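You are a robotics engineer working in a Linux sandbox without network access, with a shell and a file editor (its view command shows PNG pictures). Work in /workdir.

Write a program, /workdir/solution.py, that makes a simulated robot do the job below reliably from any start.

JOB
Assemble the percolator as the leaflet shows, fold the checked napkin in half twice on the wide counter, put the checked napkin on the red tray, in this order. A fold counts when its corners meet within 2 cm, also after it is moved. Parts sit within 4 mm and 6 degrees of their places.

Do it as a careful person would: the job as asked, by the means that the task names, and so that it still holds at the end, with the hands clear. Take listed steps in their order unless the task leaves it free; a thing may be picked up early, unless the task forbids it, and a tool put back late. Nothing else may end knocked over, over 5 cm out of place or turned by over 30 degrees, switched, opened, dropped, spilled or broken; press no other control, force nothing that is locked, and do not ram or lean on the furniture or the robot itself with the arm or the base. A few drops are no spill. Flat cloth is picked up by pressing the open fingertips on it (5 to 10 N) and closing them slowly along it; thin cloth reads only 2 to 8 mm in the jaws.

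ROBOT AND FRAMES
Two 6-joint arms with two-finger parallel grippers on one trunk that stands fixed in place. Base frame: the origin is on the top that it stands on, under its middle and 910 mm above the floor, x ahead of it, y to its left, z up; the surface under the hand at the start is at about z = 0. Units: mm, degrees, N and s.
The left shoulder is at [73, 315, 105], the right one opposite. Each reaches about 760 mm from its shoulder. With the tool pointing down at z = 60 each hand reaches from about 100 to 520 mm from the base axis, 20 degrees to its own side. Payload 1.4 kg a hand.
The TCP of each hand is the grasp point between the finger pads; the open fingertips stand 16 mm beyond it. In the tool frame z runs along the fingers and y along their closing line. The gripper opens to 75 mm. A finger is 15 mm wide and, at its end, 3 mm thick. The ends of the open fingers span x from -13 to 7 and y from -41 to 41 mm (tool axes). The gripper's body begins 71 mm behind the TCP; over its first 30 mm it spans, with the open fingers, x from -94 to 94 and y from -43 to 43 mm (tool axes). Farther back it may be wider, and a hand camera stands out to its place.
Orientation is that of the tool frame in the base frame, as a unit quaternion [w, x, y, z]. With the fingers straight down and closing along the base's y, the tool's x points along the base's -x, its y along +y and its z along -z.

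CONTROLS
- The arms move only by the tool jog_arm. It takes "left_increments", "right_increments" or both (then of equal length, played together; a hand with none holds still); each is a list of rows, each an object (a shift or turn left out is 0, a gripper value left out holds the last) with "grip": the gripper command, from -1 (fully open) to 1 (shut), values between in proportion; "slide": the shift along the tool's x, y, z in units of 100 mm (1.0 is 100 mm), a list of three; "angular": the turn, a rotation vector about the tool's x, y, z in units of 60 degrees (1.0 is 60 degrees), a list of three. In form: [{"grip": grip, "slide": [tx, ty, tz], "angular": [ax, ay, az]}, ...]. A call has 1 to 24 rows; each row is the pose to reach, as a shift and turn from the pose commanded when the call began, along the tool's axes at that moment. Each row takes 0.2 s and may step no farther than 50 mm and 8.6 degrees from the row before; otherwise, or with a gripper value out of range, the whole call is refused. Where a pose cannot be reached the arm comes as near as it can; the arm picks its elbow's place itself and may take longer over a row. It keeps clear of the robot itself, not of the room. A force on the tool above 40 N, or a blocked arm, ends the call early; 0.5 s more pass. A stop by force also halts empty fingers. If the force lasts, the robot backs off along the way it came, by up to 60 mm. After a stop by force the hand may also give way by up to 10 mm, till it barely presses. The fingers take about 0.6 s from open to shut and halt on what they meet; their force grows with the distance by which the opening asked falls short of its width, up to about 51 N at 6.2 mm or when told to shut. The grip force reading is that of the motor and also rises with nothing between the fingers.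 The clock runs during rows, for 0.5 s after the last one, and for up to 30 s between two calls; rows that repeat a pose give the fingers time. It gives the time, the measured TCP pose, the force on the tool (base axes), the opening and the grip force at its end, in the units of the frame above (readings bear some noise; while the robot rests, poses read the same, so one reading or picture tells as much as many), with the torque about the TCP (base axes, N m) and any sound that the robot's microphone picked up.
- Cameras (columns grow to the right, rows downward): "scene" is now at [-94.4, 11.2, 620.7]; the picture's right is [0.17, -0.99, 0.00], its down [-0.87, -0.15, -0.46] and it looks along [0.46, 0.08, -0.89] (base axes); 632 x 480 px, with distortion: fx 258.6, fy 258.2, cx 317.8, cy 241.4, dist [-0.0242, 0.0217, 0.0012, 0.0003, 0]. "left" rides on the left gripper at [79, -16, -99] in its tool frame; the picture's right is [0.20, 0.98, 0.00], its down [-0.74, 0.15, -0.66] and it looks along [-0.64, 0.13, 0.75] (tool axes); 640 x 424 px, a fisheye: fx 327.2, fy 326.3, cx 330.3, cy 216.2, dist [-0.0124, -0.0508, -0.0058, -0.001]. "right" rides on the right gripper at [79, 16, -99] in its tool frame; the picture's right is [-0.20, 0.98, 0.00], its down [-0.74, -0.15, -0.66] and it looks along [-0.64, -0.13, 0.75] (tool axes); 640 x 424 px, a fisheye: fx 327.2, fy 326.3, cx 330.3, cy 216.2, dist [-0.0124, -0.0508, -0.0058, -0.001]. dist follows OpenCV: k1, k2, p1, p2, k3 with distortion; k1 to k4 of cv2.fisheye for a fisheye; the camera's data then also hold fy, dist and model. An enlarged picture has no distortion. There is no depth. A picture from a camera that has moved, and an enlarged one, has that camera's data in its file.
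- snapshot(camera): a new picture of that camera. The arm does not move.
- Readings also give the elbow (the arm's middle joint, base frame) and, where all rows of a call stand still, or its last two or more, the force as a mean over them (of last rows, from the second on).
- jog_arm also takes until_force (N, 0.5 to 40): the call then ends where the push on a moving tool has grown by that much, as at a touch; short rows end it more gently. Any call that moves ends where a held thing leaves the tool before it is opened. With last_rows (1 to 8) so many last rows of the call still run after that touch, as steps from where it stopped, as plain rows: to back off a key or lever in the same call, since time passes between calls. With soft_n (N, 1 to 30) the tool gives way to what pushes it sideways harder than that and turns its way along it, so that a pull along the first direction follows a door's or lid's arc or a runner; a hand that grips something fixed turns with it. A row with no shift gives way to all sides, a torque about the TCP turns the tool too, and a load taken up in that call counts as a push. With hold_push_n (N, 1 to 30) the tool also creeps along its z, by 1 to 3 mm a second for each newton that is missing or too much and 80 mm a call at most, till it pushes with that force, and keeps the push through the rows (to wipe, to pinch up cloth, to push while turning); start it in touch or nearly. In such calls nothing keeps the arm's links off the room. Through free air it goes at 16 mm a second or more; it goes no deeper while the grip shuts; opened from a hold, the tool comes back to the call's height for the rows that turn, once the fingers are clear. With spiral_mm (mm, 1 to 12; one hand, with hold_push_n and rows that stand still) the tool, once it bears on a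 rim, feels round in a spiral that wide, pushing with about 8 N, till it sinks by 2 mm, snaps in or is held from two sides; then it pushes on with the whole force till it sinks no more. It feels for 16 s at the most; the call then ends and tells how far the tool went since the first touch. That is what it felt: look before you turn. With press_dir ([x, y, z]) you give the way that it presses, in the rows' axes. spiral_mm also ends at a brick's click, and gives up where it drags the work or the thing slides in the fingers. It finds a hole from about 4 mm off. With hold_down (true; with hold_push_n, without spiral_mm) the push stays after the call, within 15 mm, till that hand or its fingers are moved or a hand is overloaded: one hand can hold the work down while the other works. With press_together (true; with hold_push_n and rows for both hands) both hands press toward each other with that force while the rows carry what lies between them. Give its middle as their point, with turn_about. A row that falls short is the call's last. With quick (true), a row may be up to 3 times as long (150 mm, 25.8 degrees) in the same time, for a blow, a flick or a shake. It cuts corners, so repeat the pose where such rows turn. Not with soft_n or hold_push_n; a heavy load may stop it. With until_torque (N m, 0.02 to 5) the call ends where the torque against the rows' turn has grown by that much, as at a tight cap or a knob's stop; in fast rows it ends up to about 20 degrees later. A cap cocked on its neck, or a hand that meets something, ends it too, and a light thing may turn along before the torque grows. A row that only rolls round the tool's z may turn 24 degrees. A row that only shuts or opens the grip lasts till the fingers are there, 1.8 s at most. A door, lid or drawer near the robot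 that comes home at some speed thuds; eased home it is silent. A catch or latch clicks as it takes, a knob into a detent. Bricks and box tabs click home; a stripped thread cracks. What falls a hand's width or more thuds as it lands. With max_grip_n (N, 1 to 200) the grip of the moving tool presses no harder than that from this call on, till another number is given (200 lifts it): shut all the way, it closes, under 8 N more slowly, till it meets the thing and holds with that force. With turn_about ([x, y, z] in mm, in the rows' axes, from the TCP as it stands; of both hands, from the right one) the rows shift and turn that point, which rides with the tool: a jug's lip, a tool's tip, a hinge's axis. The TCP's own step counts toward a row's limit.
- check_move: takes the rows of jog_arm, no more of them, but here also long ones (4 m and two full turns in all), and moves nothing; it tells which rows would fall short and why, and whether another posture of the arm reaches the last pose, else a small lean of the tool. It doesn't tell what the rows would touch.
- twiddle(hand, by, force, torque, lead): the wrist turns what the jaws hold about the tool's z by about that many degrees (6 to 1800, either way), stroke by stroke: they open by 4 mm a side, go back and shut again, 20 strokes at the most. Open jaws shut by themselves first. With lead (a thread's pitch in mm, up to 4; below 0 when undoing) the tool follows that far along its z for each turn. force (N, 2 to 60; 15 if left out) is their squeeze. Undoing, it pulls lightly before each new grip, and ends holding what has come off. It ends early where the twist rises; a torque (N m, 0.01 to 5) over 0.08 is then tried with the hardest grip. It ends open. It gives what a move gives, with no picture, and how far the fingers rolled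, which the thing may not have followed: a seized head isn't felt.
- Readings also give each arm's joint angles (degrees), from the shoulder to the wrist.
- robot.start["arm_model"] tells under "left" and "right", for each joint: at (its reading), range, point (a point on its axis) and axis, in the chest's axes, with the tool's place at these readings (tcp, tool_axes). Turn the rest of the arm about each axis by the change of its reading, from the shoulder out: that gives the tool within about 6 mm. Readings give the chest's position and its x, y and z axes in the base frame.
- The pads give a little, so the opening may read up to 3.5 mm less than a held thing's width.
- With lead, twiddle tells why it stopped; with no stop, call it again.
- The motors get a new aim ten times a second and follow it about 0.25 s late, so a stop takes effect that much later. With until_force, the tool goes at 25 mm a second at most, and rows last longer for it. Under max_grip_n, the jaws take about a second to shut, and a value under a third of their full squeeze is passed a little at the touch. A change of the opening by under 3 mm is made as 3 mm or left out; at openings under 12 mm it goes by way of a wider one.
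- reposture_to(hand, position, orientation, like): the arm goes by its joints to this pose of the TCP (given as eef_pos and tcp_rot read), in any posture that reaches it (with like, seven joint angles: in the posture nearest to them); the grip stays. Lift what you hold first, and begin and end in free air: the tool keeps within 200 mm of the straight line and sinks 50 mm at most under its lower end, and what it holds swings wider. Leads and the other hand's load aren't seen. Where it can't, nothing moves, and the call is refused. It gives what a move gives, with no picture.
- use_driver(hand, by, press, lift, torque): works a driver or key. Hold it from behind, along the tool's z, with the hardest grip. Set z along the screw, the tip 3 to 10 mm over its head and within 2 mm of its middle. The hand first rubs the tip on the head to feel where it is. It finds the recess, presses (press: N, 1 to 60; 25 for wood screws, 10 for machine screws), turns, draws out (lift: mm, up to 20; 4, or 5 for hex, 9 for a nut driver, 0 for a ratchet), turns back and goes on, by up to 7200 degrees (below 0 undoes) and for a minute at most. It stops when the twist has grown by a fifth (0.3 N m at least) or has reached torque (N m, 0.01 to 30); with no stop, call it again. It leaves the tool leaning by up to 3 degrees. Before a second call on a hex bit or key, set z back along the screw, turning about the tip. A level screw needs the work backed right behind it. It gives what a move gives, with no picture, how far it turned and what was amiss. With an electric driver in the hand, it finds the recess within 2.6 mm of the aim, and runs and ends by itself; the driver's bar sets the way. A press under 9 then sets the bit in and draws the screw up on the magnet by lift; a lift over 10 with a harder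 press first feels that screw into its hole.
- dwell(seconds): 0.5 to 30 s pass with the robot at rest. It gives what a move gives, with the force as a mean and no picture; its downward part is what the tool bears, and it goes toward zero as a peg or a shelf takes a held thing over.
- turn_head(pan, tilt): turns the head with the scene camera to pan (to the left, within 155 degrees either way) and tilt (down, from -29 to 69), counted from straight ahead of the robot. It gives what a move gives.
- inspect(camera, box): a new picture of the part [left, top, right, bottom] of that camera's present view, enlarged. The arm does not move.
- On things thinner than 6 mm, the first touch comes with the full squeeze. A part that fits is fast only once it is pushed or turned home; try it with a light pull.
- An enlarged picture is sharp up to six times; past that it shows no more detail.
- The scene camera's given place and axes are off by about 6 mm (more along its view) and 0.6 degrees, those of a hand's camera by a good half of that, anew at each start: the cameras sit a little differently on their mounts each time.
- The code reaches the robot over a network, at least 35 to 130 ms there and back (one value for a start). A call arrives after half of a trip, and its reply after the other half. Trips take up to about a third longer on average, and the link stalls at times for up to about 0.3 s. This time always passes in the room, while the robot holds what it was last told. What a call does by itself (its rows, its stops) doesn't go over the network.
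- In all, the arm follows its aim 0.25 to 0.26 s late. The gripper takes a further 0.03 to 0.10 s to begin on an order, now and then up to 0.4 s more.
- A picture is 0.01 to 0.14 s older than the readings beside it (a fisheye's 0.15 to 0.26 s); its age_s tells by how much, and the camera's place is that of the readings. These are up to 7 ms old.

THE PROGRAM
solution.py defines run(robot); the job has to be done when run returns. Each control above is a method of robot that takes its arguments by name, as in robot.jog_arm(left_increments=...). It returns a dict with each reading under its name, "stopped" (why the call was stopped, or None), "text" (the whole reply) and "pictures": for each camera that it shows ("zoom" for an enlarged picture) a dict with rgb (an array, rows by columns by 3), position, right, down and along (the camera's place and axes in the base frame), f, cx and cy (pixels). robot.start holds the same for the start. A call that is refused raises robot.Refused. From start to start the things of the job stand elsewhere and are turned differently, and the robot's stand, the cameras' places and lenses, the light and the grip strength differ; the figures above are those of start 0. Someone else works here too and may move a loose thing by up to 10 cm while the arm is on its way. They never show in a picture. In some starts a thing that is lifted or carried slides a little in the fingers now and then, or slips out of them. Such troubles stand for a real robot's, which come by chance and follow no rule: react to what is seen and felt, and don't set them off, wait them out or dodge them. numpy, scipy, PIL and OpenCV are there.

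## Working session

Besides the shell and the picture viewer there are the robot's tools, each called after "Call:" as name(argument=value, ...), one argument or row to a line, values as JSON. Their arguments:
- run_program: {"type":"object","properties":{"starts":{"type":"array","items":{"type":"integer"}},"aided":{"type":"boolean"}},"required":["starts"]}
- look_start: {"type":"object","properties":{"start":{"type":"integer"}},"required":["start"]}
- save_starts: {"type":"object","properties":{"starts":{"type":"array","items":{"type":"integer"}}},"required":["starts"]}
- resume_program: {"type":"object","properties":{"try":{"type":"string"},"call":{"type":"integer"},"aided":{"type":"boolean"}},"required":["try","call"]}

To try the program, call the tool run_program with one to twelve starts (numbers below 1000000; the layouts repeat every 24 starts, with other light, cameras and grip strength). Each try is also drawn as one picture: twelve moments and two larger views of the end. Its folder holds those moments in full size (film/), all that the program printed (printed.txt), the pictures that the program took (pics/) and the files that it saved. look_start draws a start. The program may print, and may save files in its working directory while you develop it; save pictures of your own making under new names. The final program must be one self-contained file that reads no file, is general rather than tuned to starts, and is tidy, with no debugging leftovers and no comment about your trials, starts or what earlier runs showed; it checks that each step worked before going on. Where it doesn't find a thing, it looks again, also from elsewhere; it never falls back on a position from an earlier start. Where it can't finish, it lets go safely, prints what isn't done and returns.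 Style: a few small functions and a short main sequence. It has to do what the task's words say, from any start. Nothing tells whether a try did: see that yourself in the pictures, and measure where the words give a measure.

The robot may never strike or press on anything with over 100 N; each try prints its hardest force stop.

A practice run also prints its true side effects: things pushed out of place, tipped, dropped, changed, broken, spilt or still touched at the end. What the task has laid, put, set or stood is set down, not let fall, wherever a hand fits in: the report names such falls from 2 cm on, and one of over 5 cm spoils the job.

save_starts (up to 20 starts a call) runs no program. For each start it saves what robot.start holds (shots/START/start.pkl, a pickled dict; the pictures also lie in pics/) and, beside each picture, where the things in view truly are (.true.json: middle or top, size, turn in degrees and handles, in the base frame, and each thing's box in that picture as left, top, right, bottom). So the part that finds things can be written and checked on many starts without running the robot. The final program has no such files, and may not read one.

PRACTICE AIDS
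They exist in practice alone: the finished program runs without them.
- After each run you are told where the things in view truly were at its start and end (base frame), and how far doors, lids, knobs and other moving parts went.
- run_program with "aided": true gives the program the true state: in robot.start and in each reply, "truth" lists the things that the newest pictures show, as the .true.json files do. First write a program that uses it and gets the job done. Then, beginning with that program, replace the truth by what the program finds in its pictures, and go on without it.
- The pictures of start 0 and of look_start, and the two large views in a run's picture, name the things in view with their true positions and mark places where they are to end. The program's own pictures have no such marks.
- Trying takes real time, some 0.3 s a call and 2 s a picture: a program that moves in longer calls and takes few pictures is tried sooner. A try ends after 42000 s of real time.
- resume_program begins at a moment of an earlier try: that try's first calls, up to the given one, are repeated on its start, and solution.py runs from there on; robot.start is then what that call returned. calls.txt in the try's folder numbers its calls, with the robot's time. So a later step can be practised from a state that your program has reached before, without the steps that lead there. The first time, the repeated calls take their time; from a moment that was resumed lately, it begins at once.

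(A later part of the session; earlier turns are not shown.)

```bash
cd /workdir; wc -l dev/src/*; cat dev/src/f_folding.py
```

```text
  198 dev/src/a_geometry.py
  272 dev/src/b_robot.py
  168 dev/src/c_parts.py
  245 dev/src/d_assembly.py
  127 dev/src/e_cloth_vision.py
  373 dev/src/f_folding.py
  114 dev/src/g_delivery.py
   24 dev/src/z_main.py
 1521 total
# ---------------------------------------------------------------- handling the napkin

PRESS, OPENING = 9, 60  # the force of the fingertips on the cloth, and the opening that a pinch begins with
LEVEL = -1  # the tilt at which both fingers bear about alike once they press
LANDING = 275  # x of the fingertips when they have laid a fold down
ON_CLOTH = lattice(range(-30, 46, 5), [LEVEL], [0])
IN_AIR = lattice(range(-30, 51, 5), range(-10, 61, 10), [0])
AT_CORNER = {'left': (20, -2, 45), 'right': (25, 0, 0)}
BITE, PIN = 48, 34  # the opening with which a corner is rolled up, and how far inside it the other finger pins it
LAID = (18, 45)  # how far the right fingertips stop short of the lying corner, and inside it
ARC = [(140, 130), (85, 118), (45, 92), (17, 60), (4, 34), (0, 15)]
SIDE = 343  # of the open napkin


def slanted(arm, p, forward, lean, tilt, swing):
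    """The pose with the tips at p that closes along `forward` turned by the swing, tilts that way and leans inward."""
    yaw = heading(forward) + swing
    return tilted(tips_at(p, yaw - 90 * arm.sign, lean), towards(yaw), tilt)


def upper_side(T):
    """The way from the lower finger of a tilted hand to the upper one."""
    return T[:3, 1] * np.sign(T[2, 1])


def plan_hands(points, forward, wishes, stances, posts):
    """For both hands, the stances (lean, tilt, skew) nearest to the wished ones that leave them room; and that room."""
    rooms, bodies, costs = [], [], []
    for arm, p in points.items():
        room, body = zip(*(arm.clearance(slanted(arm, p, forward, *stance), posts) for stance in stances))
        rooms.append(np.array(room))
        bodies.append(np.array(body))
        costs.append(np.sum(((stances - wishes[arm]) / [20, 15, 12]) ** 2, 1) + 0.5 * np.maximum(15 - rooms[-1], 0))
    a, b = bodies[0][:, None, :, None], bodies[1][:, None]
    apart = np.min(norm(a[..., :3] - b[..., :3]) - a[..., 3] - b[..., 3], (2, 3)) - 40
    i, j = np.unravel_index(np.argmin(costs[0][:, None] + costs[1] + 0.5 * np.maximum(30 - apart, 0)), apart.shape)
    return dict(zip(points, stances[[i, j]])), min(rooms[0][i], rooms[1][j], apart[i, j])


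def motion(centre, move, angle):
    """A level motion that turns things about the centre and shifts them."""
    return rigid(about_z(angle), centre + move) @ rigid(p=-centre)


def oblong_room(poses, half, posts):
    """The room between the posts and an oblong with these half sides at the poses (x, y, heading)."""
    room = np.inf
    for place, radius, _ in posts:
        d = (place[0] - poses[..., 0] + 1j * (place[1] - poses[..., 1])) * np.exp(-1j * np.radians(poses[..., 2]))
        dx, dy = np.abs(d.real) - half[0], np.abs(d.imag) - half[1]
        room = np.minimum(room, np.hypot(np.maximum(dx, 0), np.maximum(dy, 0)) + np.minimum(np.maximum(dx, dy), 0) - radius)
    return room


class Napkin:
    """Where the napkin lies, and the ways of sliding it."""

    def __init__(self, rig):
        self.rig = rig
        self.posts = self.seen = self.rim = self.corners = None

    def look(self, near=None):
        """Find the napkin, on the counter's right part or near a given place, and what stands round it."""
        self.seen = overview(self.rig, COUNTER if near is None else plane(near - 200, near + 200, 1, 2))
        self.rim = silhouette(self.seen)
        self.corners = corners_of(self.rim)
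        self.C = report(self)  # dbg

    @property
    def middle(self):
        return self.corners.mean(0)

    @property
    def forward(self):
        near_left, near_right, far_right, far_left = self.corners
        return unit(far_left - near_left + far_right - near_right)

    @property
    def sides(self):
        """The napkin's lengths away from the robot and across."""
        edges = norm(self.corners - np.roll(self.corners, 1, 0))
        return np.array([edges[::2].mean(), edges[1::2].mean()])

    @property
    def barriers(self):
        """The posts that the lying napkin can run into."""
        bases = [(arm.base + [0, y, 0], 50 - abs(y) / 4, 0) for arm in self.rig.arms for y in (-65, 0, 65)]
        return self.posts[:1] + self.posts[-2:] + bases

    def edge(self, p, way):
        """The point where the napkin ends, going that way from p."""
        offsets = self.rim - p
        reach = offsets[np.abs(offsets @ np.cross(way, UP)) < 25] @ way
        return p + way * np.median(reach[reach > 0])

    def check(self, arms, sigma):
        if not all(calibrate(arm, self.seen, sigma) for arm in arms):
            raise Trouble('the napkin is not where it was seen')

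    def approach(self, arm, p, yaws, motions, width):
        """Press the open fingers on the cloth at p, in the pose that leaves the hand most room during the motions."""
        rig, poses = self.rig, [tips_at(p, yaw, lean) for yaw in yaws for lean in (0, -15, 15, -30, 30)]
        rooms = [min(arm.clearance(M @ T, self.posts)[0] for M in [rigid(p=UP * 30), *motions]) for T in poses]
        best = np.argmax(np.minimum(rooms, 20) - [60 * T[2, 2] - 0.02 * arm.solve(T)[1] for T in poses])
        say('  approach', arm.side, p[:2], yaws[best // 5], best % 5, rooms[best])  # dbg
        if rooms[best] < -10:
            raise Trouble('there is no room for the hand')
        rig.go({arm: arm.swing(arm.raised(poses[best], 210))}, width=width)
        rig.go({arm: arm.raised(poses[best], 110)})
        self.check([arm], 3)
        rig.go({arm: arm.raised(poses[best], 55)}, step=25)
        rig.settle({arm: shift(poses[best], UP * 22)}, 2, step=25)
        rig.touch(arm, p[2] + 1, PRESS, 10)

    def slide(self, arm, p, motions, yaws=np.arange(0, 360, 15)):
        """Press on the cloth at p and take it through the motions; its layers keep their places on each other."""
        self.approach(arm, p, yaws, [np.eye(4), *motions[::-3]], 75)
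        arm.log = []  # dbg
        first = arm.pose
        for M in [*motions, motions[-1]]:
            self.rig.level([arm], PRESS)
            step = motion(arm.tip, (apply(M @ first, TIP) - arm.tip) * FLAT, np.degrees(gap(arm.pose, M @ first)[5]))
            self.rig.go({arm: step @ arm.pose}, 12, 5, hold_push_n=PRESS, press_dir=downward(arm), hold_down=True)
        say('  slid', (gap(first, arm.pose) * [1, 1, 1, 57, 57, 57])[[0, 1, 5]].round(), len(arm.log))  # dbg
        self.rig.go({arm: shift(arm.pose, UP * 45)}, step=15)
        self.rig.rise(arm, 200)

    def arrange(self, half, twist, hands, places, cost):
        """Slide the napkin to a place (x, y, heading) of low cost where each hand has room in one of its poses on it."""
        def worth(place):
            T = rigid(about_z(place[2]), place * FLAT)
            room = min(oblong_room(place, half, self.barriers) + 20, 22)
            for arm, poses in hands.items():
                room = min(room, max(arm.clearance(T @ pose, self.posts)[0] for pose in poses)) if room > -20 else room
            return room - cost(place)

        goal = max(places, key=worth)
        for margin in (8, 12, 16, 24, 32):
            length, width = self.sides
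            now = at_height(self.middle, heading(self.forward) + 90 * (length < 0.75 * width))
            say('arr', *now.round().astype(int), round(worth(now)), '>', *goal.astype(int), round(worth(goal)))  # dbg
            if worth(now) > worth(goal) - margin:
                return
            change = goal - now + UP * twist * np.clip((goal - now)[2] / 3, -1, 1)
            motions = [motion(self.middle, step * FLAT, step[2]) for step in np.linspace(0, change, int(norm(change) / 11) + 3)[1:]]
            self.slide(self.rig.right, self.middle, motions, now[2] + np.arange(90, 450, 30 if half[0] == half[1] else 180))
            self.look()
        raise Trouble('the napkin does not slide to where there is room')


class Folding:
    """Folds the napkin by pinching it up along its middle with both hands and laying it down doubled."""

    def __init__(self, napkin):
        self.rig, self.napkin = napkin.rig, napkin

    def grips(self):
        """The points near the middle of the left and right edge at which the hands pinch."""
        napkin = self.napkin
        across = unit([1, -1, -1, 1] @ napkin.corners)
        return {arm: napkin.edge(napkin.middle, across * arm.sign) - across * arm.sign * 16 for arm in self.rig.arms}

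    def route(self, grips, forward, stances, steps):
        """The hands' poses at each step (ahead, height, tilt) from the grip points, each planned from the one before."""
        paths = {arm: [] for arm in grips}
        for ahead, height, tilt in steps:
            points = {arm: p + forward * ahead + UP * height for arm, p in grips.items()}
            wishes = {arm: (stances[arm][0], tilt, 0) for arm in grips}
            stances, room = plan_hands(points, forward, wishes, IN_AIR, self.napkin.posts)
            if room < 8: say('  tight', ahead, height, *stances.values(), room)  # dbg
            for arm in grips:
                paths[arm].append(slanted(arm, points[arm], forward, *stances[arm]))
        return paths

    def descend(self, grips, stances, opening):
        """Bring the open hands just over the grip points, checking on the way that they see the napkin where it was."""
        rig, forward = self.rig, self.napkin.forward
        paths = self.route(grips, forward, stances, [(0, 80, 0), (0, 130, 0), (0, 240, 30)])
        low = {arm: slanted(arm, grips[arm], forward, *stances[arm]) for arm in grips}
        rig.go({arm: arm.swing(path[2]) for arm, path in paths.items()}, width=75)
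        rig.go({arm: path[1] for arm, path in paths.items()})
        for arm in grips:
            if not arm.mount.any():
                arm.find_mount()
        self.napkin.check(grips, 0.5)
        rig.go({arm: [paths[arm][0], shift(low[arm], UP * 30)] for arm in grips}, step=25, width=opening)
        self.napkin.check(grips, 0.5)
        rig.settle({arm: shift(T, UP * 10) for arm, T in low.items()}, 1.2, step=25)
        return low

    def pinch(self, opening, press_till):
        """Press the fingertips on the cloth, gather a ridge between them, and shut them on it."""
        rig, arms = self.rig, self.rig.arms
        for arm in arms:
            arm.log = []  # dbg
            rig.touch(arm, 0, PRESS, 8, hold_down=True)
        for width in range(opening - 12, max(press_till, 12) - 1, -12):
            rig.level(arms, PRESS)
            for arm in arms: arm.log.append(0)  # dbg
            rig.jog(dict.fromkeys(arms, [jog_row(np.eye(4), width + more) for more in (8, 4, 0, 0)]),
                    hold_push_n=PRESS, press_dir=downward(*arms), hold_down=True)
        say('level', *[str(a.log).replace(',', '') for a in arms]); [close(a, 'o') for a in arms]  # dbg
        if press_till:
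            for arm in arms:
                rig.push(arm, 1, 10)
        options = {} if press_till else dict(hold_push_n=PRESS, press_dir=downward(*arms))
        while not rig.jog(dict.fromkeys(arms, [jog_row(np.eye(4), 0)] * 3), **options):
            pass
        say('pinch', *[arm.width for arm in arms])  # dbg
        if min(arm.width for arm in arms) < 1:
            raise Trouble('the fingers catch no cloth')

    def let_go(self, forward, stances):
        """Raise the upper fingers of the tilted hands off the cloth, and draw the lower ones out from under it."""
        rig = self.rig
        opened = {arm: shift(arm.pose, 18 * upper_side(arm.pose)) for arm in rig.arms}
        rig.go(opened, step=8, width=38)
        clear = {arm: apply(T, TIP) - 25 * unit(T[:3, 2] * FLAT) for arm, T in opened.items()}
        rig.go(self.route(clear, forward, stances, [(0, 10, 45), (-10, 30, 45), (25, 145, 45)]), step=15)

    def landing(self):
        """The place between the pot and the microwave where a fold is laid down."""
        pot, (wall, radius, _) = self.napkin.posts[0][0], self.napkin.posts[-1]
        return np.array([LANDING, min((pot[1] - 44 + wall[1] + radius) / 2, -150), 0])

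    def first_fold(self):
        """Pinch the napkin up along its middle till both halves hang, and lay it down doubled."""
        rig, napkin, hang = self.rig, self.napkin, SIDE / 2 - 10
        hands = {arm: [slanted(arm, [0, arm.sign * 155, 0], towards(0), lean, LEVEL, 0) for lean in (-15, 0, 10, 20)] for arm in rig.arms}
        now = at_height(napkin.middle, heading(napkin.forward))
        napkin.arrange((175, 175), 14, hands, [now, *lattice(range(295, 440, 20), range(-305, -120, 15), (-15, 0, 15, 30))],
                       lambda place: norm((place - now) * [0.06, 0.06, 0.12]))
        keep(rig)  # dbg
        grips, forward = self.grips(), napkin.forward
        stances, room = plan_hands(grips, forward, dict.fromkeys(grips, (0, LEVEL, 0)), ON_CLOTH, napkin.posts)
        say('stances', *stances.values(), room)  # dbg
        low = self.descend(grips, stances, 50)
        self.pinch(50, 26)
        apart = {arm: np.cross(UP, forward) * arm.sign * 4 for arm in grips}
        grips = {arm: p + apart[arm] for arm, p in grips.items()}
        rig.go({arm: shift(T, UP * 55 + apart[arm]) for arm, T in low.items()}, step=15)
        rig.go(self.route(grips, forward, stances, [(0, 70, 0), (0, 110, 10), (0, hang + 20, 30)]), step=15)
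        half = norm(np.subtract(*grips.values())) / 2
        ends = {arm: self.landing() + [0, arm.sign * half, 0] for arm in grips}
        steps = [(hang + 45, hang + 20, 40), (hang + 25, hang, 40), (hang - 20, hang - 20, 40), (hang - 60, hang - 52, 40), (10, 20, 45), (0, 13, 45)]
        paths = self.route(ends, towards(0), stances, steps)
        rig.go({arm: path[0] for arm, path in paths.items()}, step=15)
        rig.go({arm: path[1:] for arm, path in paths.items()}, step=15)
        self.let_go(towards(0), stances)

    def second_fold(self):
        """Turn the doubled napkin lengthwise, take its far corners, draw it out a little, and lay them on the near ones."""
        rig, napkin, arms = self.rig, self.napkin, self.rig.arms[::-1]
        hands = {arm: [slanted(arm, [160, arm.sign * 75, 0], towards(0), *AT_CORNER[arm.side])] for arm in arms}
        napkin.arrange((175, 88), 5, hands, lattice((280, 295, 310), range(-260, -110, 10), (0, 8, 16, 24)),
                       lambda place: norm((place - self.landing() - [20, 25, 0]) * [0.3, 0.05, 0.4]))
        keep(rig)  # dbg
        loose, creased = (Corner(napkin, arm, corner) for arm, corner in zip(arms, napkin.corners[2:]))
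        creased.locate()
        creased.take()
        loose.locate()
        loose.take_hem(creased)
        rel(napkin, 'held', rig.right.tip, rig.left.tip); keep(rig, 'held', napkin.corners, napkin.C, napkin.posts, FIRST)  # dbg
        self.turn_over()

    def turn_over(self):
        """Draw the napkin out by its taut hem, and lay that on the other end, which is watched as it shifts."""
        rig, napkin, arms = self.rig, self.napkin, self.rig.arms[::-1]
        forward, stances, span = napkin.forward, {rig.right: (5, 0, 0), rig.left: (35, 0, 0)}, norm(rig.left.tip - rig.right.tip)
        grips = {rig.right: rig.right.tip * FLAT, rig.left: rig.right.tip * FLAT + np.cross(UP, forward) * span}
        rig.go(self.route(grips, forward, stances, [(0, 90, 15), (30, 115, 30), (65, 130, 30)]), step=12)
        end = napkin.middle - forward * 20
        rim = silhouette(layers(rig.scene(end[0] + np.array([-110, 110]), end[1] + np.array([-160, 160])), plane(end - 170, end + 170, 1, 1)))
        lying = {arm: outermost(rim, about_z(140 * arm.sign) @ forward) for arm in arms}
        track(napkin, lying)  # dbg
        for ahead, height in ARC:
            across = unit(lying[rig.left] - lying[rig.right])
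            end = lying[rig.right] + LAID @ np.array([forward, across])
            if ahead > 50:
                forward = unit((rig.right.tip - end) * FLAT)
            ends = {rig.right: end, rig.left: end + across * span + forward * 6 + UP * 8}
            paths = self.route(ends, forward, stances, [(ahead, height, 30 if height > 70 else 40)])
            rig.go(paths, step=12)
            for arm in arms * (height > 50):
                with suppress(Trouble):
                    lying[arm] = corner_seen(arm, lying[arm], about_z(140 * arm.sign) @ forward, height / 2.5)
            track(napkin, lying)  # dbg
        rig.settle({arm: path[-1] for arm, path in paths.items()}, 2.5)
        rel(napkin, 'down', rig.right.tip)  # dbg
        self.let_go(forward, stances)


class Corner:
    """A far corner of the doubled napkin, and the hand that takes it."""

    def __init__(self, napkin, arm, place):
        self.rig, self.napkin, self.arm, self.place = napkin.rig, napkin, arm, place
        self.stance = np.array(AT_CORNER[arm.side])
        self.out, self.diagonal = (about_z(angle) @ napkin.forward for angle in (self.stance[2], 45 * arm.sign))

    def pose(self, distance, z):
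        """The hand's pose at the height z, with the open outer finger that far beyond the cloth."""
        p = self.place + self.out * (distance - BITE / 2)
        return self.arm.raised(slanted(self.arm, p, self.napkin.forward, *self.stance), z)

    def look(self):
        self.place = corner_seen(self.arm, self.place, self.diagonal, 40)

    def locate(self):
        """Bring the hand over the corner, and find the counter's height and the corner's place from there."""
        rig, arm = self.rig, self.arm
        rig.go({arm: arm.swing(self.pose(15, 220))}, width=BITE)
        rig.go({arm: self.pose(15, 120)})
        calibrate(arm, self.napkin.seen, 2)
        rig.go({arm: self.pose(15, 45)})
        self.look()
        rig.settle({arm: self.pose(BITE / 2, 18)}, 3, step=15)
        rig.touch(arm, 0, 4, 8)
        rig.go({arm: shift(arm.pose, UP * 25)}, step=10)
        rig.go({arm: self.pose(15, 30)}, step=10)
        self.look()
        if arm is rig.right and rig.robot.truth: FIRST['map'] = (self.place - nap(rig)[0][0]) * FLAT  # dbg

    def roll(self):
        """Pin the cloth with the inner finger, and roll the corner up against it with the outer one."""
        rig, arm = self.rig, self.arm
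        rig.settle({arm: self.pose(BITE - PIN, 22)}, step=10)
        rig.settle({arm: self.pose(BITE - PIN, 8)}, step=10)
        rig.push(arm, PRESS, 6, hold_down=True)
        rig.level([arm], PRESS)
        close(arm, 'k'); t0 = arm.tip  # dbg
        rows = [jog_row(inv(arm.pose) @ shift(arm.pose, self.out * (max(width, 8) - BITE) / 2), width)
                for width in (*range(BITE, 12, -4), 0)]
        rig.jog({arm: rows}, hold_push_n=PRESS, press_dir=downward(arm))
        rig.jaws(arm, 0, 0)
        say('roll', round((self.place - t0) @ self.out + BITE / 2), round((self.place - arm.tip) @ self.out), arm.width); close(arm, 'k')  # dbg
        rig.go({arm: shift(arm.pose, UP * 40 - self.out * 8)}, step=10)

    def take(self):
        """Roll the corner into the jaws."""
        for _ in range(4):
            self.roll()
            if self.arm.width > 0.5:
                return
            self.rig.go({self.arm: self.pose(15, 45)}, step=8, width=BITE)
            self.look()
        raise Trouble('the fingers do not catch the corner')

    def peel(self):
        """Begin to turn the held corner over like a page, which raises the hem."""
        self.rig.go({self.arm: [slanted(self.arm, self.place - self.diagonal * z + UP * (z + 3), self.napkin.forward, 40, 0, 20)
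                                for z in (55, 85)]}, step=10)

    def take_hem(self, held):
        """Have the hem raised by the held corner, and take both its layers by their faces near this one."""
        rig, arm, forward = self.rig, self.arm, self.napkin.forward
        rig.go({arm: arm.raised(slanted(arm, self.place + np.cross(forward, UP) * 10, forward, 25, 0, -15), 75)}, width=65)
        lying = corner_seen(arm, self.place, self.diagonal, 30)
        rel(self.napkin, 'K', held.arm.tip)  # dbg
        held.peel()
        seen = corner_seen(arm, lying + UP * 12, about_z(-25) @ forward, 45)
        corner = self.place - lying + crossing([(arm.lens.eye, seen), (lying, lying + UP - 0.3 * forward)])
        hand(arm, 'a'); rel(self.napkin, 'up', held.arm.tip); say('sight', ints(corner - mapped(self.napkin)[0]))  # dbg
        p = corner + LAID[1] * unit(held.arm.tip + UP * 18 - corner)
        T = slanted(arm, p, towards(arm.bearing(p)), 25, 0, 10) @ rigid(p=(0, 0, LAID[0]))
        z = max(apply(T, TIP)[2], 12)
        rig.go({arm: arm.raised(shift(T, T[:3, 0] * 25), z + 55)}, step=20)
        rig.settle({arm: arm.raised(T, z)}, step=10)
        close(arm, 'c')  # dbg
        rig.jaws(arm, 45, 30, 15, 0, 0)
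        close(arm, 'c'); say('clamp', arm.width, ints(in_tool(self.napkin)))  # dbg
```

```bash
cd /workdir; cat dev/src/a_geometry.py dev/src/b_robot.py
```

```text
"""Assemble the percolator, fold the checked napkin twice and lay it on the red tray."""
import os, pickle  # dbg
import re
from collections import namedtuple
from contextlib import suppress

import cv2
import numpy as np
from scipy.ndimage import grey_erosion, uniform_filter1d
from scipy.spatial.transform import Rotation

UP = np.array([0.0, 0.0, 1.0])
FLAT = np.array([1.0, 1.0, 0.0])


class Trouble(Exception):
    """A step went wrong in a way that may be worth another attempt."""


def attempt(step, *arguments, tries):
    """Do a step, beginning it anew after trouble."""
    for left in reversed(range(tries)):
        try:
            return step(*arguments)
        except Trouble as trouble:
            say('TROUBLE', step.__name__, trouble)  # dbg
            if not left:
                raise
            print(f'Trying again: {trouble}')


QUIET = [0]  # dbg
def say(*a):  # dbg
    with np.printoptions(precision=1, suppress=True, linewidth=200), open('asm.txt' if QUIET[0] else 'out.txt', 'a') as f:  # dbg
        print(' '.join(' '.join(f'{x:.2f}' if isinstance(x, (float, np.floating)) else str(x) for x in a).split()), file=f)  # dbg
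# ---------------------------------------------------------------- geometry

def rigid(R=np.eye(3), p=(0, 0, 0)):
    T = np.eye(4)
    T[:3, :3], T[:3, 3] = R, p
    return T


def inv(T):
    return rigid(T[:3, :3].T, -T[:3, :3].T @ T[:3, 3])


def apply(T, points):
    return np.asarray(points, float) @ T[:3, :3].T + T[:3, 3]


def rotvec(v):
    return Rotation.from_rotvec(v).as_matrix()


def turn_of(R):
    return Rotation.from_matrix(R).as_rotvec()


def about_z(degrees):
    return rotvec(UP * np.radians(degrees))


def norm(v):
    return np.linalg.norm(v, axis=-1)


def unit(v):
    return np.asarray(v, float) / np.linalg.norm(v)


def heading(v):
    return np.degrees(np.arctan2(v[1], v[0]))


def towards(degrees):
    return about_z(degrees)[:, 0]


def at_height(p, z):
    return np.array([p[0], p[1], z], float)


def shift(T, d):
    return rigid(T[:3, :3], T[:3, 3] + d)


def gap(A, B):
    """Shift and turn (base axes) that lead from pose A to pose B."""
    return np.r_[B[:3, 3] - A[:3, 3], turn_of(B[:3, :3] @ A[:3, :3].T)]


def nudge(T, d):
    return rigid(rotvec(d[3:]) @ T[:3, :3], T[:3, 3] + d[:3])


def line(A, B, step):
    d = gap(A, B)
    n = int(norm(d[:3]) / step) + 1
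    return [nudge(A, d * (i + 1) / n) for i in range(n)]


def crossing(rays):
    """The point nearest to the rays, each given by two points."""
    across = [np.eye(3) - np.outer(unit(b - a), unit(b - a)) for a, b in rays]
    return np.linalg.solve(sum(across), sum(P @ a for P, (a, _) in zip(across, rays)))


def circle(centre, radius, n=24):
    a = np.linspace(0, 2 * np.pi, n, endpoint=False)
    return np.asarray(centre, float) + radius * np.c_[np.cos(a), np.sin(a), 0 * a]


def lattice(*axes):
    return np.array(np.meshgrid(*axes, indexing='ij'), float).reshape(len(axes), -1).T


def plane(lo, hi, z, res):
    x, y = np.meshgrid(np.arange(lo[0], hi[0], res), np.arange(lo[1], hi[1], res), indexing='ij')
    return np.dstack([x, y, 0 * x + z])


TIP = np.array([-3.0, 0.0, 16.0])  # between the fingertips, in the tool frame


def tips_at(p, yaw, lean=0):
    """Tool pose with the fingertips at p, pointing down but leaning towards yaw."""
    R = Rotation.from_euler('ZY', [yaw, 180 - lean], degrees=True).as_matrix()
    return rigid(R, np.asarray(p, float) - R @ TIP)


def tilted(T, way, degrees):
    """The tool pose T, turned about its fingertips so that it points more that way."""
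    R = rotvec(np.cross(way, UP) * np.radians(degrees)) @ T[:3, :3]
    return rigid(R, apply(T, TIP) - R @ TIP)


# ---------------------------------------------------------------- pictures

def sample(image, uv):
    """The image's values at the pixels uv; NaN outside it."""
    uv = np.asarray(uv, np.float32)
    return cv2.remap(image, uv[..., 0], uv[..., 1], cv2.INTER_LINEAR,
                     borderMode=cv2.BORDER_CONSTANT, borderValue=(np.nan,) * 4)


def blur(image, sigma):
    return cv2.GaussianBlur(image.astype(np.float32), (0, 0), sigma)


class View:
    """A picture with its camera, and a mask of what is hidden by the hand or its load."""

    def __init__(self, picture):
        self.rgb = picture['rgb'].astype(np.float32)
        self.hidden = np.zeros(self.rgb.shape[:2], np.uint8)
        self.f = np.array([picture['f'], picture.get('fy', picture['f'])])
        self.centre = np.array([picture['cx'], picture['cy']])
        self.model, self.k = picture.get('model'), picture.get('dist')
        axes = np.array([picture['right'], picture['down'], picture['along']]).T
        self.pose = rigid(Rotation.from_matrix(axes).as_matrix(), picture['position'])

    @property
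    def eye(self):
        return self.pose[:3, 3]

    def pixels(self, points):
        c, k = (np.asarray(points, float) - self.eye) @ self.pose[:3, :3], self.k
        if self.model == 'fisheye':
            r = np.hypot(c[..., 0], c[..., 1]) + 1e-9
            t = np.arctan2(r, c[..., 2])
            xy = c[..., :2] * (t * np.polyval([*k[::-1], 1], np.minimum(t, 1.3) ** 2) / r)[..., None]
        else:
            xy = c[..., :2] / np.maximum(c[..., 2:], 1e-3)
            if self.model == 'radial':
                r2 = np.sum(xy * xy, -1, keepdims=True)
                p = np.array([k[3], k[2]])
                xy = xy * (np.polyval([k[4], k[1], k[0], 1], r2) + 2 * (xy @ p)[..., None]) + p * r2
        return xy * self.f + self.centre

    def box(self, points):
        """The part of the picture that holds these points."""
        uv, size = self.pixels(points), np.array(self.rgb.shape[1::-1])
        lo = np.clip(uv.min(0), 0, size - 60)
        return [int(u) for u in (*lo, *np.clip(uv.max(0), lo + 60, size))]

    def hide(self, points):
        hull = cv2.convexHull(np.clip(self.pixels(points), -3000, 3000).astype(np.int32))
        cv2.fillConvexPoly(self.hidden, hull, 1)

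    def top_down(self, grid):
        """The colours at the points of a level grid; NaN where they aren't seen."""
        image = sample(np.where(self.hidden[..., None] > 0, np.float32('nan'), self.rgb), self.pixels(grid))
        d = grid - self.eye
        image[(-d[..., 2] < 0.25 * norm(d)) | (d @ self.pose[:3, 2] < 0.45 * norm(d))] = np.nan
        return image


# ---------------------------------------------------------------- the robot

JOINTS = [0, 1, 3, 4, 5, 6]  # the joints that move
DRIFT = np.diag(np.r_[np.full(6, np.radians(0.15)), 2, 2, 2] ** 2)
FINGER = np.array([(x, y, z) for z, xs, ys in ((17.5, (7, -9), (-1, 3.5)), (-45, (8, -60), (-1.5, 20)))
                   for x in xs for y in ys])
FINGER_OUTLINES = [  # (y, z) of the open fingers' edges as the left camera sees them against the tool's plane x = 0
    np.array([(-53.9, -23.2), (-46.9, -4.7), (-44.4, 10.3), (-42.4, 23.3), (-40.9, 24.1),
              (-39.4, 23.3), (-36.7, 10.3), (-34.9, -4.7), (-33.7, -23.2)]),
    np.array([(27, -23.2), (30.7, -4.7), (35, 11.5), (41, 22.8), (43.2, 24.8),
              (44.7, 23.5), (46.7, 11.5), (49.7, -4.7), (57, -21.2)])]
HAND_BALLS = np.array([(-15, 22, -25, 24), (-15, -22, -25, 24), (-25, 30, -85, 30), (-25, -30, -85, 30),
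                       (-44, 0, -125, 42), (30, 0, -120, 15), (80, 0, -114, 32)], float)


def read_pose(reply, side):
    w, x, y, z = reply[side + '_tcp_rot']
    return rigid(Rotation.from_quat([x, y, z, w]).as_matrix(), reply[side + '_eef_pos'])


class Arm:
    """One arm. Its true pose is the read one with joint offsets and a shift that are learnt from pictures."""

    def __init__(self, rig, side):
        start = rig.robot.start
        model, chest = start['arm_model'][side], np.array(start['chest position'])
        self.rig, self.side, self.sign = rig, side, 1 if side == 'left' else -1
        self.zero, self.limits = np.radians(model['at'])[JOINTS], np.radians(model['range'])[JOINTS]
        self.points = np.array(model['point'])[JOINTS] + chest
        self.axes = np.array([unit(model['axis'][j]) for j in JOINTS])
        self.tool = rigid(Rotation.from_matrix(np.array(model['tool_axes']).T).as_matrix(), model['tcp'] + chest)
        self.base = self.points[0] * FLAT
        self.log = []  # dbg
        self.lens = View(start['pictures'][side])
        self.camera = inv(read_pose(start, side)) @ self.lens.pose
        self.offsets, self.bias, self.mount = np.zeros(6), np.zeros(3), np.zeros(3)
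        self.cov = np.diag(np.r_[np.radians([1.5, 2, 2, 4, 3, 4]), 8, 8, 3] ** 2)

    def chain(self, q):
        """The tool's pose, its Jacobian and the joints' places at the angles q."""
        T, axes, points = np.eye(4), [], []
        for axis, point, angle in zip(self.axes, self.points, q - self.zero):
            axes.append(T[:3, :3] @ axis)
            points.append(apply(T, point))
            R = rotvec(axis * angle)
            T = T @ rigid(R, point - R @ point)
        T = T @ self.tool
        return T, np.c_[np.cross(axes, T[:3, 3] - points), axes].T, np.array(points)

    def invert(self, T, q):
        weight = np.array([1, 1, 1, 200, 200, 200])
        for _ in range(40):
            now, J, _ = self.chain(q)
            e, J = gap(now, T) * weight, J * weight[:, None]
            if np.abs(e).max() < 0.05:
                break
            dq = np.linalg.solve(J.T @ J + 25 * np.eye(6), J.T @ e)
            q = q + dq * min(1, 0.4 / np.abs(dq).max())
        return q, np.abs(e).max() < 0.5

    def solve(self, T):
        """The joint readings for the true pose T, and the degrees they have to spare."""
        q, found = self.invert(shift(T, -self.bias), np.radians([self.bearing(T[:3, 3]), 25, 80, 70, 90, 0]))
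        q = q - self.offsets
        return q, np.degrees(min(*(q - self.limits[:, 0]), *(self.limits[:, 1] - q))) if found else -99

    def update(self, reply):
        self.read, self.width = read_pose(reply, self.side), reply[self.side + '_width']
        self.moment = np.array(reply[self.side + '_moment'])
        self.q = self.invert(self.read, np.radians(reply[self.side + '_joint angles'])[JOINTS])[0]

    @property
    def pose(self):
        return shift(self.chain(self.q + self.offsets)[0], self.bias)

    @property
    def tip(self):
        return apply(self.pose, TIP)

    def bearing(self, p):
        return heading(p - self.base)

    def raised(self, T, z):
        """The pose T with its tips at the height z, leaning outward by as much more as the joints need."""
        p = at_height(apply(T, TIP), z)
        for angle in np.arange(0, 90, 2):
            pose = tilted(shift(T, p - apply(T, TIP)), towards(self.bearing(p)), angle)
            if self.solve(pose)[1] > 3:
                return pose
        raise Trouble(f'the {self.side} hand cannot reach {np.round(p)}')

    def swing(self, goal):
        """A path to the goal that curves round the arm's base."""
        ends = [(self.bearing(T[:3, 3]), norm((T[:3, 3] - self.base)[:2]), T[2, 3]) for T in (self.pose, goal)]
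        first, last = (about_z(-end[0]) @ T[:3, :3] for end, T in zip(ends, (self.pose, goal)))
        turn = turn_of(last @ first.T)
        return [rigid(about_z(a) @ rotvec(turn * i / 4) @ first, self.base + r * towards(a) + UP * z)
                for i, (a, r, z) in enumerate(np.linspace(*ends, 5))][1:]

    def clearance(self, T, posts=()):
        """The room (mm) between the hand at T and its own arm or the posts (place, radius, top), and the hand as balls."""
        q, spare = self.solve(T)
        shoulder, elbow, *wrist = self.chain(q)[2][1:5]
        balls, radii = np.vstack([apply(T, HAND_BALLS[:, :3]), wrist]), np.r_[HAND_BALLS[:, 3], 45, 42]
        link = elbow - shoulder
        along = np.clip((balls - shoulder) @ link / (link @ link), 0, 1)
        room = [norm(balls - shoulder - along[:, None] * link) - 36, np.r_[999, 999, balls[2:, 2]]]
        for place, radius, top in (*posts, (self.base, 58, 150)):
            room.append(np.hypot(np.maximum(norm((balls - place)[:, :2]) - radius, 0), np.maximum(balls[:, 2] - top, 0)))
        return min(np.min(room - radii), 3 * spare) if spare > 2 else spare - 100, np.c_[balls, radii]

    def sensitivity(self, p):
        """How the place and turn of the hand at the point p depend on the offsets and the shift."""
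        T, J, _ = self.chain(self.q + self.offsets)
        J[:3] += np.cross(J[3:].T, p - T[:3, 3]).T
        return np.c_[J, np.eye(6, 3)]

    def learn(self, p, error, sigma):
        """Kalman update with the seen error of the hand's place and turn at the point p."""
        H, cov = self.sensitivity(p), self.cov + DRIFT
        gain = cov @ H.T @ np.linalg.inv(H @ cov @ H.T + np.diag(sigma) ** 2)
        step = gain @ error
        self.offsets, self.bias, self.cov = self.offsets + step[:6], self.bias + step[6:], cov - gain @ H @ cov

    def learn_height(self, p, z, sigma):
        self.learn(p, [0, 0, z - p[2], 0, 0, 0], [99, 99, sigma, 1, 1, 1])

    def look(self, points=None):
        """A picture of the hand's camera, enlarged on the points if there are any."""
        robot = self.rig.robot
        self.lens.pose = self.pose @ shift(self.camera, self.mount)
        if points is None:
            view = View(robot.snapshot(camera=self.side)['pictures'][self.side])
        else:
            view = View(robot.inspect(camera=self.side, box=self.lens.box(points))['pictures']['zoom'])
        view.pose = self.pose @ shift(inv(self.read) @ view.pose, self.mount)
        for sign in (-1, 1):
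            view.hide(apply(self.pose, (FINGER + [0, self.width / 2, 0]) * [1, sign, 1]))
        return view

    def find_mount(self):
        """Work out where the camera sits from where it shows the fully open fingers."""
        view, mirror = self.look(), np.array([1, self.sign, 1])
        grid = np.roll(plane((-75, -45), (75, 40), 0, 0.25), 1, -1) * mirror
        image = np.sqrt(np.nan_to_num(sample(view.rgb, view.pixels(apply(self.pose, grid)))))
        gy, gz = np.gradient(cv2.GaussianBlur(image, (0, 0), 1.5), axis=(0, 1))
        eye, rows, values = apply(inv(self.pose), view.eye), [], []
        for outline in FINGER_OUTLINES:
            score = 0
            for a, b in zip(outline, outline[1:]):
                t = unit(b - a)
                edge = np.sqrt(norm(gy * t[1] - gz * t[0])) - 0.5 * np.sqrt(norm(gy * t[0] + gz * t[1]))
                for i, j in np.round((np.linspace(a, b, 10)[1:-1] + [75, 45]) * 4).astype(int):
                    score = score + edge[i - 48:i + 49, j - 48:j + 49]
            seen = np.array(np.unravel_index(cv2.GaussianBlur(score, (0, 0), 1).argmax(), score.shape)) / 4 - 12
            ray = unit(np.r_[0, outline[4] + seen] * mirror - eye)
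            rows.append(np.eye(3) - np.outer(ray, ray))
            values.append(rows[-1] @ (np.r_[0, outline[4]] * mirror - eye))
        A, b = np.vstack(rows), np.concatenate(values)
        move = np.linalg.solve(A.T @ A + 0.0025 * np.eye(3), A.T @ b)
        say('mount', self.side, move, np.abs(A @ move - b).max())  # dbg
        if np.abs(A @ move - b).max() > 0.8:
            return False
        self.mount = self.mount + move
        return True


class Rig:
    """Both arms and the scene camera."""

    def __init__(self, robot):
        self.robot, self.clicked, self.on_cloth = robot, False, False
        self.arms = self.left, self.right = Arm(self, 'left'), Arm(self, 'right')
        self.lens = View(robot.start['pictures']['scene'])
        for arm in self.arms:
            arm.update(robot.start)

    def jog(self, rows, **options):
        """Play the rows, and tell whether all of them ran. Cloth that springs off the pads merely ends the call."""
        try:
            reply = self.robot.jog_arm(**{arm.side + '_increments': r for arm, r in rows.items()}, **options)
        except self.robot.Refused as refusal:
            say('REFUSED', str(refusal)[:200])  # dbg
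            raise Trouble(str(refusal))
        for arm in self.arms:
            arm.update(reply)
        self.clicked |= bool(re.search('^heard.*(snap|click)', reply['text'], re.MULTILINE))
        notes = [l[:230] for l in reply['text'].split('\n') if 'reach' in l or 'leant' in l or l.startswith('heard')]  # dbg
        if reply['stopped'] or notes: say('NOTE', str(reply['stopped'])[:130], notes)  # dbg
        if reply['stopped'] and not (self.on_cloth and 'left the tool' in reply['stopped']):
            raise Trouble(reply['stopped'])
        return not reply['stopped']

    def go(self, paths, step=40, turn=8, width=None, **options):
        """Lead the arms together through their true poses, by at most `step` mm and `turn` degrees a row."""
        arms = list(paths)
        origin = now = [arm.read for arm in arms]
        rows, stages = [], list(zip(*(path if isinstance(path, list) else [path] for path in paths.values())))
        for goals in stages:
            gaps = np.array([gap(T, arm.chain(arm.solve(goal)[0])[0]) for arm, T, goal in zip(arms, now, goals)])
            n = int(max(*norm(gaps[:, :3]) / step, *np.degrees(norm(gaps[:, 3:])) / turn)) + 1
            rows += [[nudge(T, d * (i + 1) / n) for T, d in zip(now, gaps)] for i in range(n)]
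            now = rows[-1]
        while rows:
            batch = {arm: [jog_row(inv(origin[k]) @ row[k], width) for row in rows[:24]] for k, arm in enumerate(arms)}
            if self.jog(batch, **options):
                origin, rows = rows[:24][-1], rows[24:]
            else:
                passed = np.argmin([norm(gap(arms[0].pose, goals[0])) for goals in stages])
                return self.go(dict(zip(arms, map(list, zip(*stages[passed:])))), step, turn, width, **options)

    def settle(self, goals, tolerance=1.5, **options):
        """Go to the goals, and make up for what the soft joints fall short by."""
        self.go(goals, **options)
        for _ in range(2):
            short = {arm: T for arm, T in goals.items()
                     if norm(gap(arm.pose, T) * [1, 1, 1, 100, 100, 100]) > tolerance}
            if short:
                self.go(short)

    def jaws(self, arm, *widths):
        self.jog({arm: [jog_row(np.eye(4), width) for width in widths]})

    def push(self, arm, force, rows, **options):
        """Press straight down with that force for so many rows."""
        self.jog({arm: [jog_row(np.eye(4), None)] * rows}, hold_push_n=force, press_dir=downward(arm), **options)

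    def level(self, arms, force):
        """Rock the open, pressing hands till the fingertips of each bear about alike."""
        for arm in list(arms) * 8:
            axis = unit(np.cross(arm.pose[:3, 1], UP))
            excess = arm.moment @ axis / max(force * arm.width / 2000, 0.2)
            if abs(excess) > 0.4:
                arm.log.append(round(100 * arm.moment @ axis))  # dbg
                goal = tilted(arm.pose, np.cross(UP, axis), np.clip(excess * abs(excess), -0.6, 0.6))
                self.jog({arm: [jog_row(inv(arm.pose) @ goal, None)] * 2},
                         hold_push_n=force, press_dir=downward(arm), hold_down=True)

    def touch(self, arm, z, force=3, rows=5, **options):
        """Lower the fingertips on to a surface at the height z, and learn the hand's height from it."""
        self.push(arm, force, rows, **options)
        corners = apply(arm.pose, lattice((-8, 6), (-arm.width / 2, arm.width / 2), [16]))
        say('  touch', arm.side, corners[:, 2].min() - z)  # dbg
        arm.learn_height(corners[corners[:, 2].argmin()], z, 0.3)

    def rise(self, arm, z):
        """Take the hand straight up to the height z, leaning it as far as that needs."""
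        if arm.tip[2] < z:
            self.go({arm: [arm.raised(arm.pose, h) for h in np.linspace(arm.tip[2], z, 4)[1:]]}, step=25)

    def park(self):
        """Hold the hands high, out of the scene camera's way."""
        goals = {arm: tips_at(arm.base + [280, 0, 375], 0, 70) for arm in self.arms}
        self.go({arm: arm.swing(T) for arm, T in goals.items() if norm(gap(arm.pose, T)[:3]) > 30}, step=45)

    def scene(self, xs, ys, zs=(0,)):
        """An enlarged picture of the scene camera that holds this region."""
        return View(self.robot.inspect(camera='scene', box=self.lens.box(lattice(xs, ys, zs)))['pictures']['zoom'])


def downward(*arms):
    """The way down in the tools' axes."""
    return unit(-sum(arm.pose[2, :3] for arm in arms)).tolist()


def jog_row(T, width):
    row = {'slide': (T[:3, 3] / 100).tolist(), 'angular': (np.degrees(turn_of(T[:3, :3])) / 60).tolist()}
    if width is not None:
        row['grip'] = float(1 - 2 * width / 75)
    return row
```

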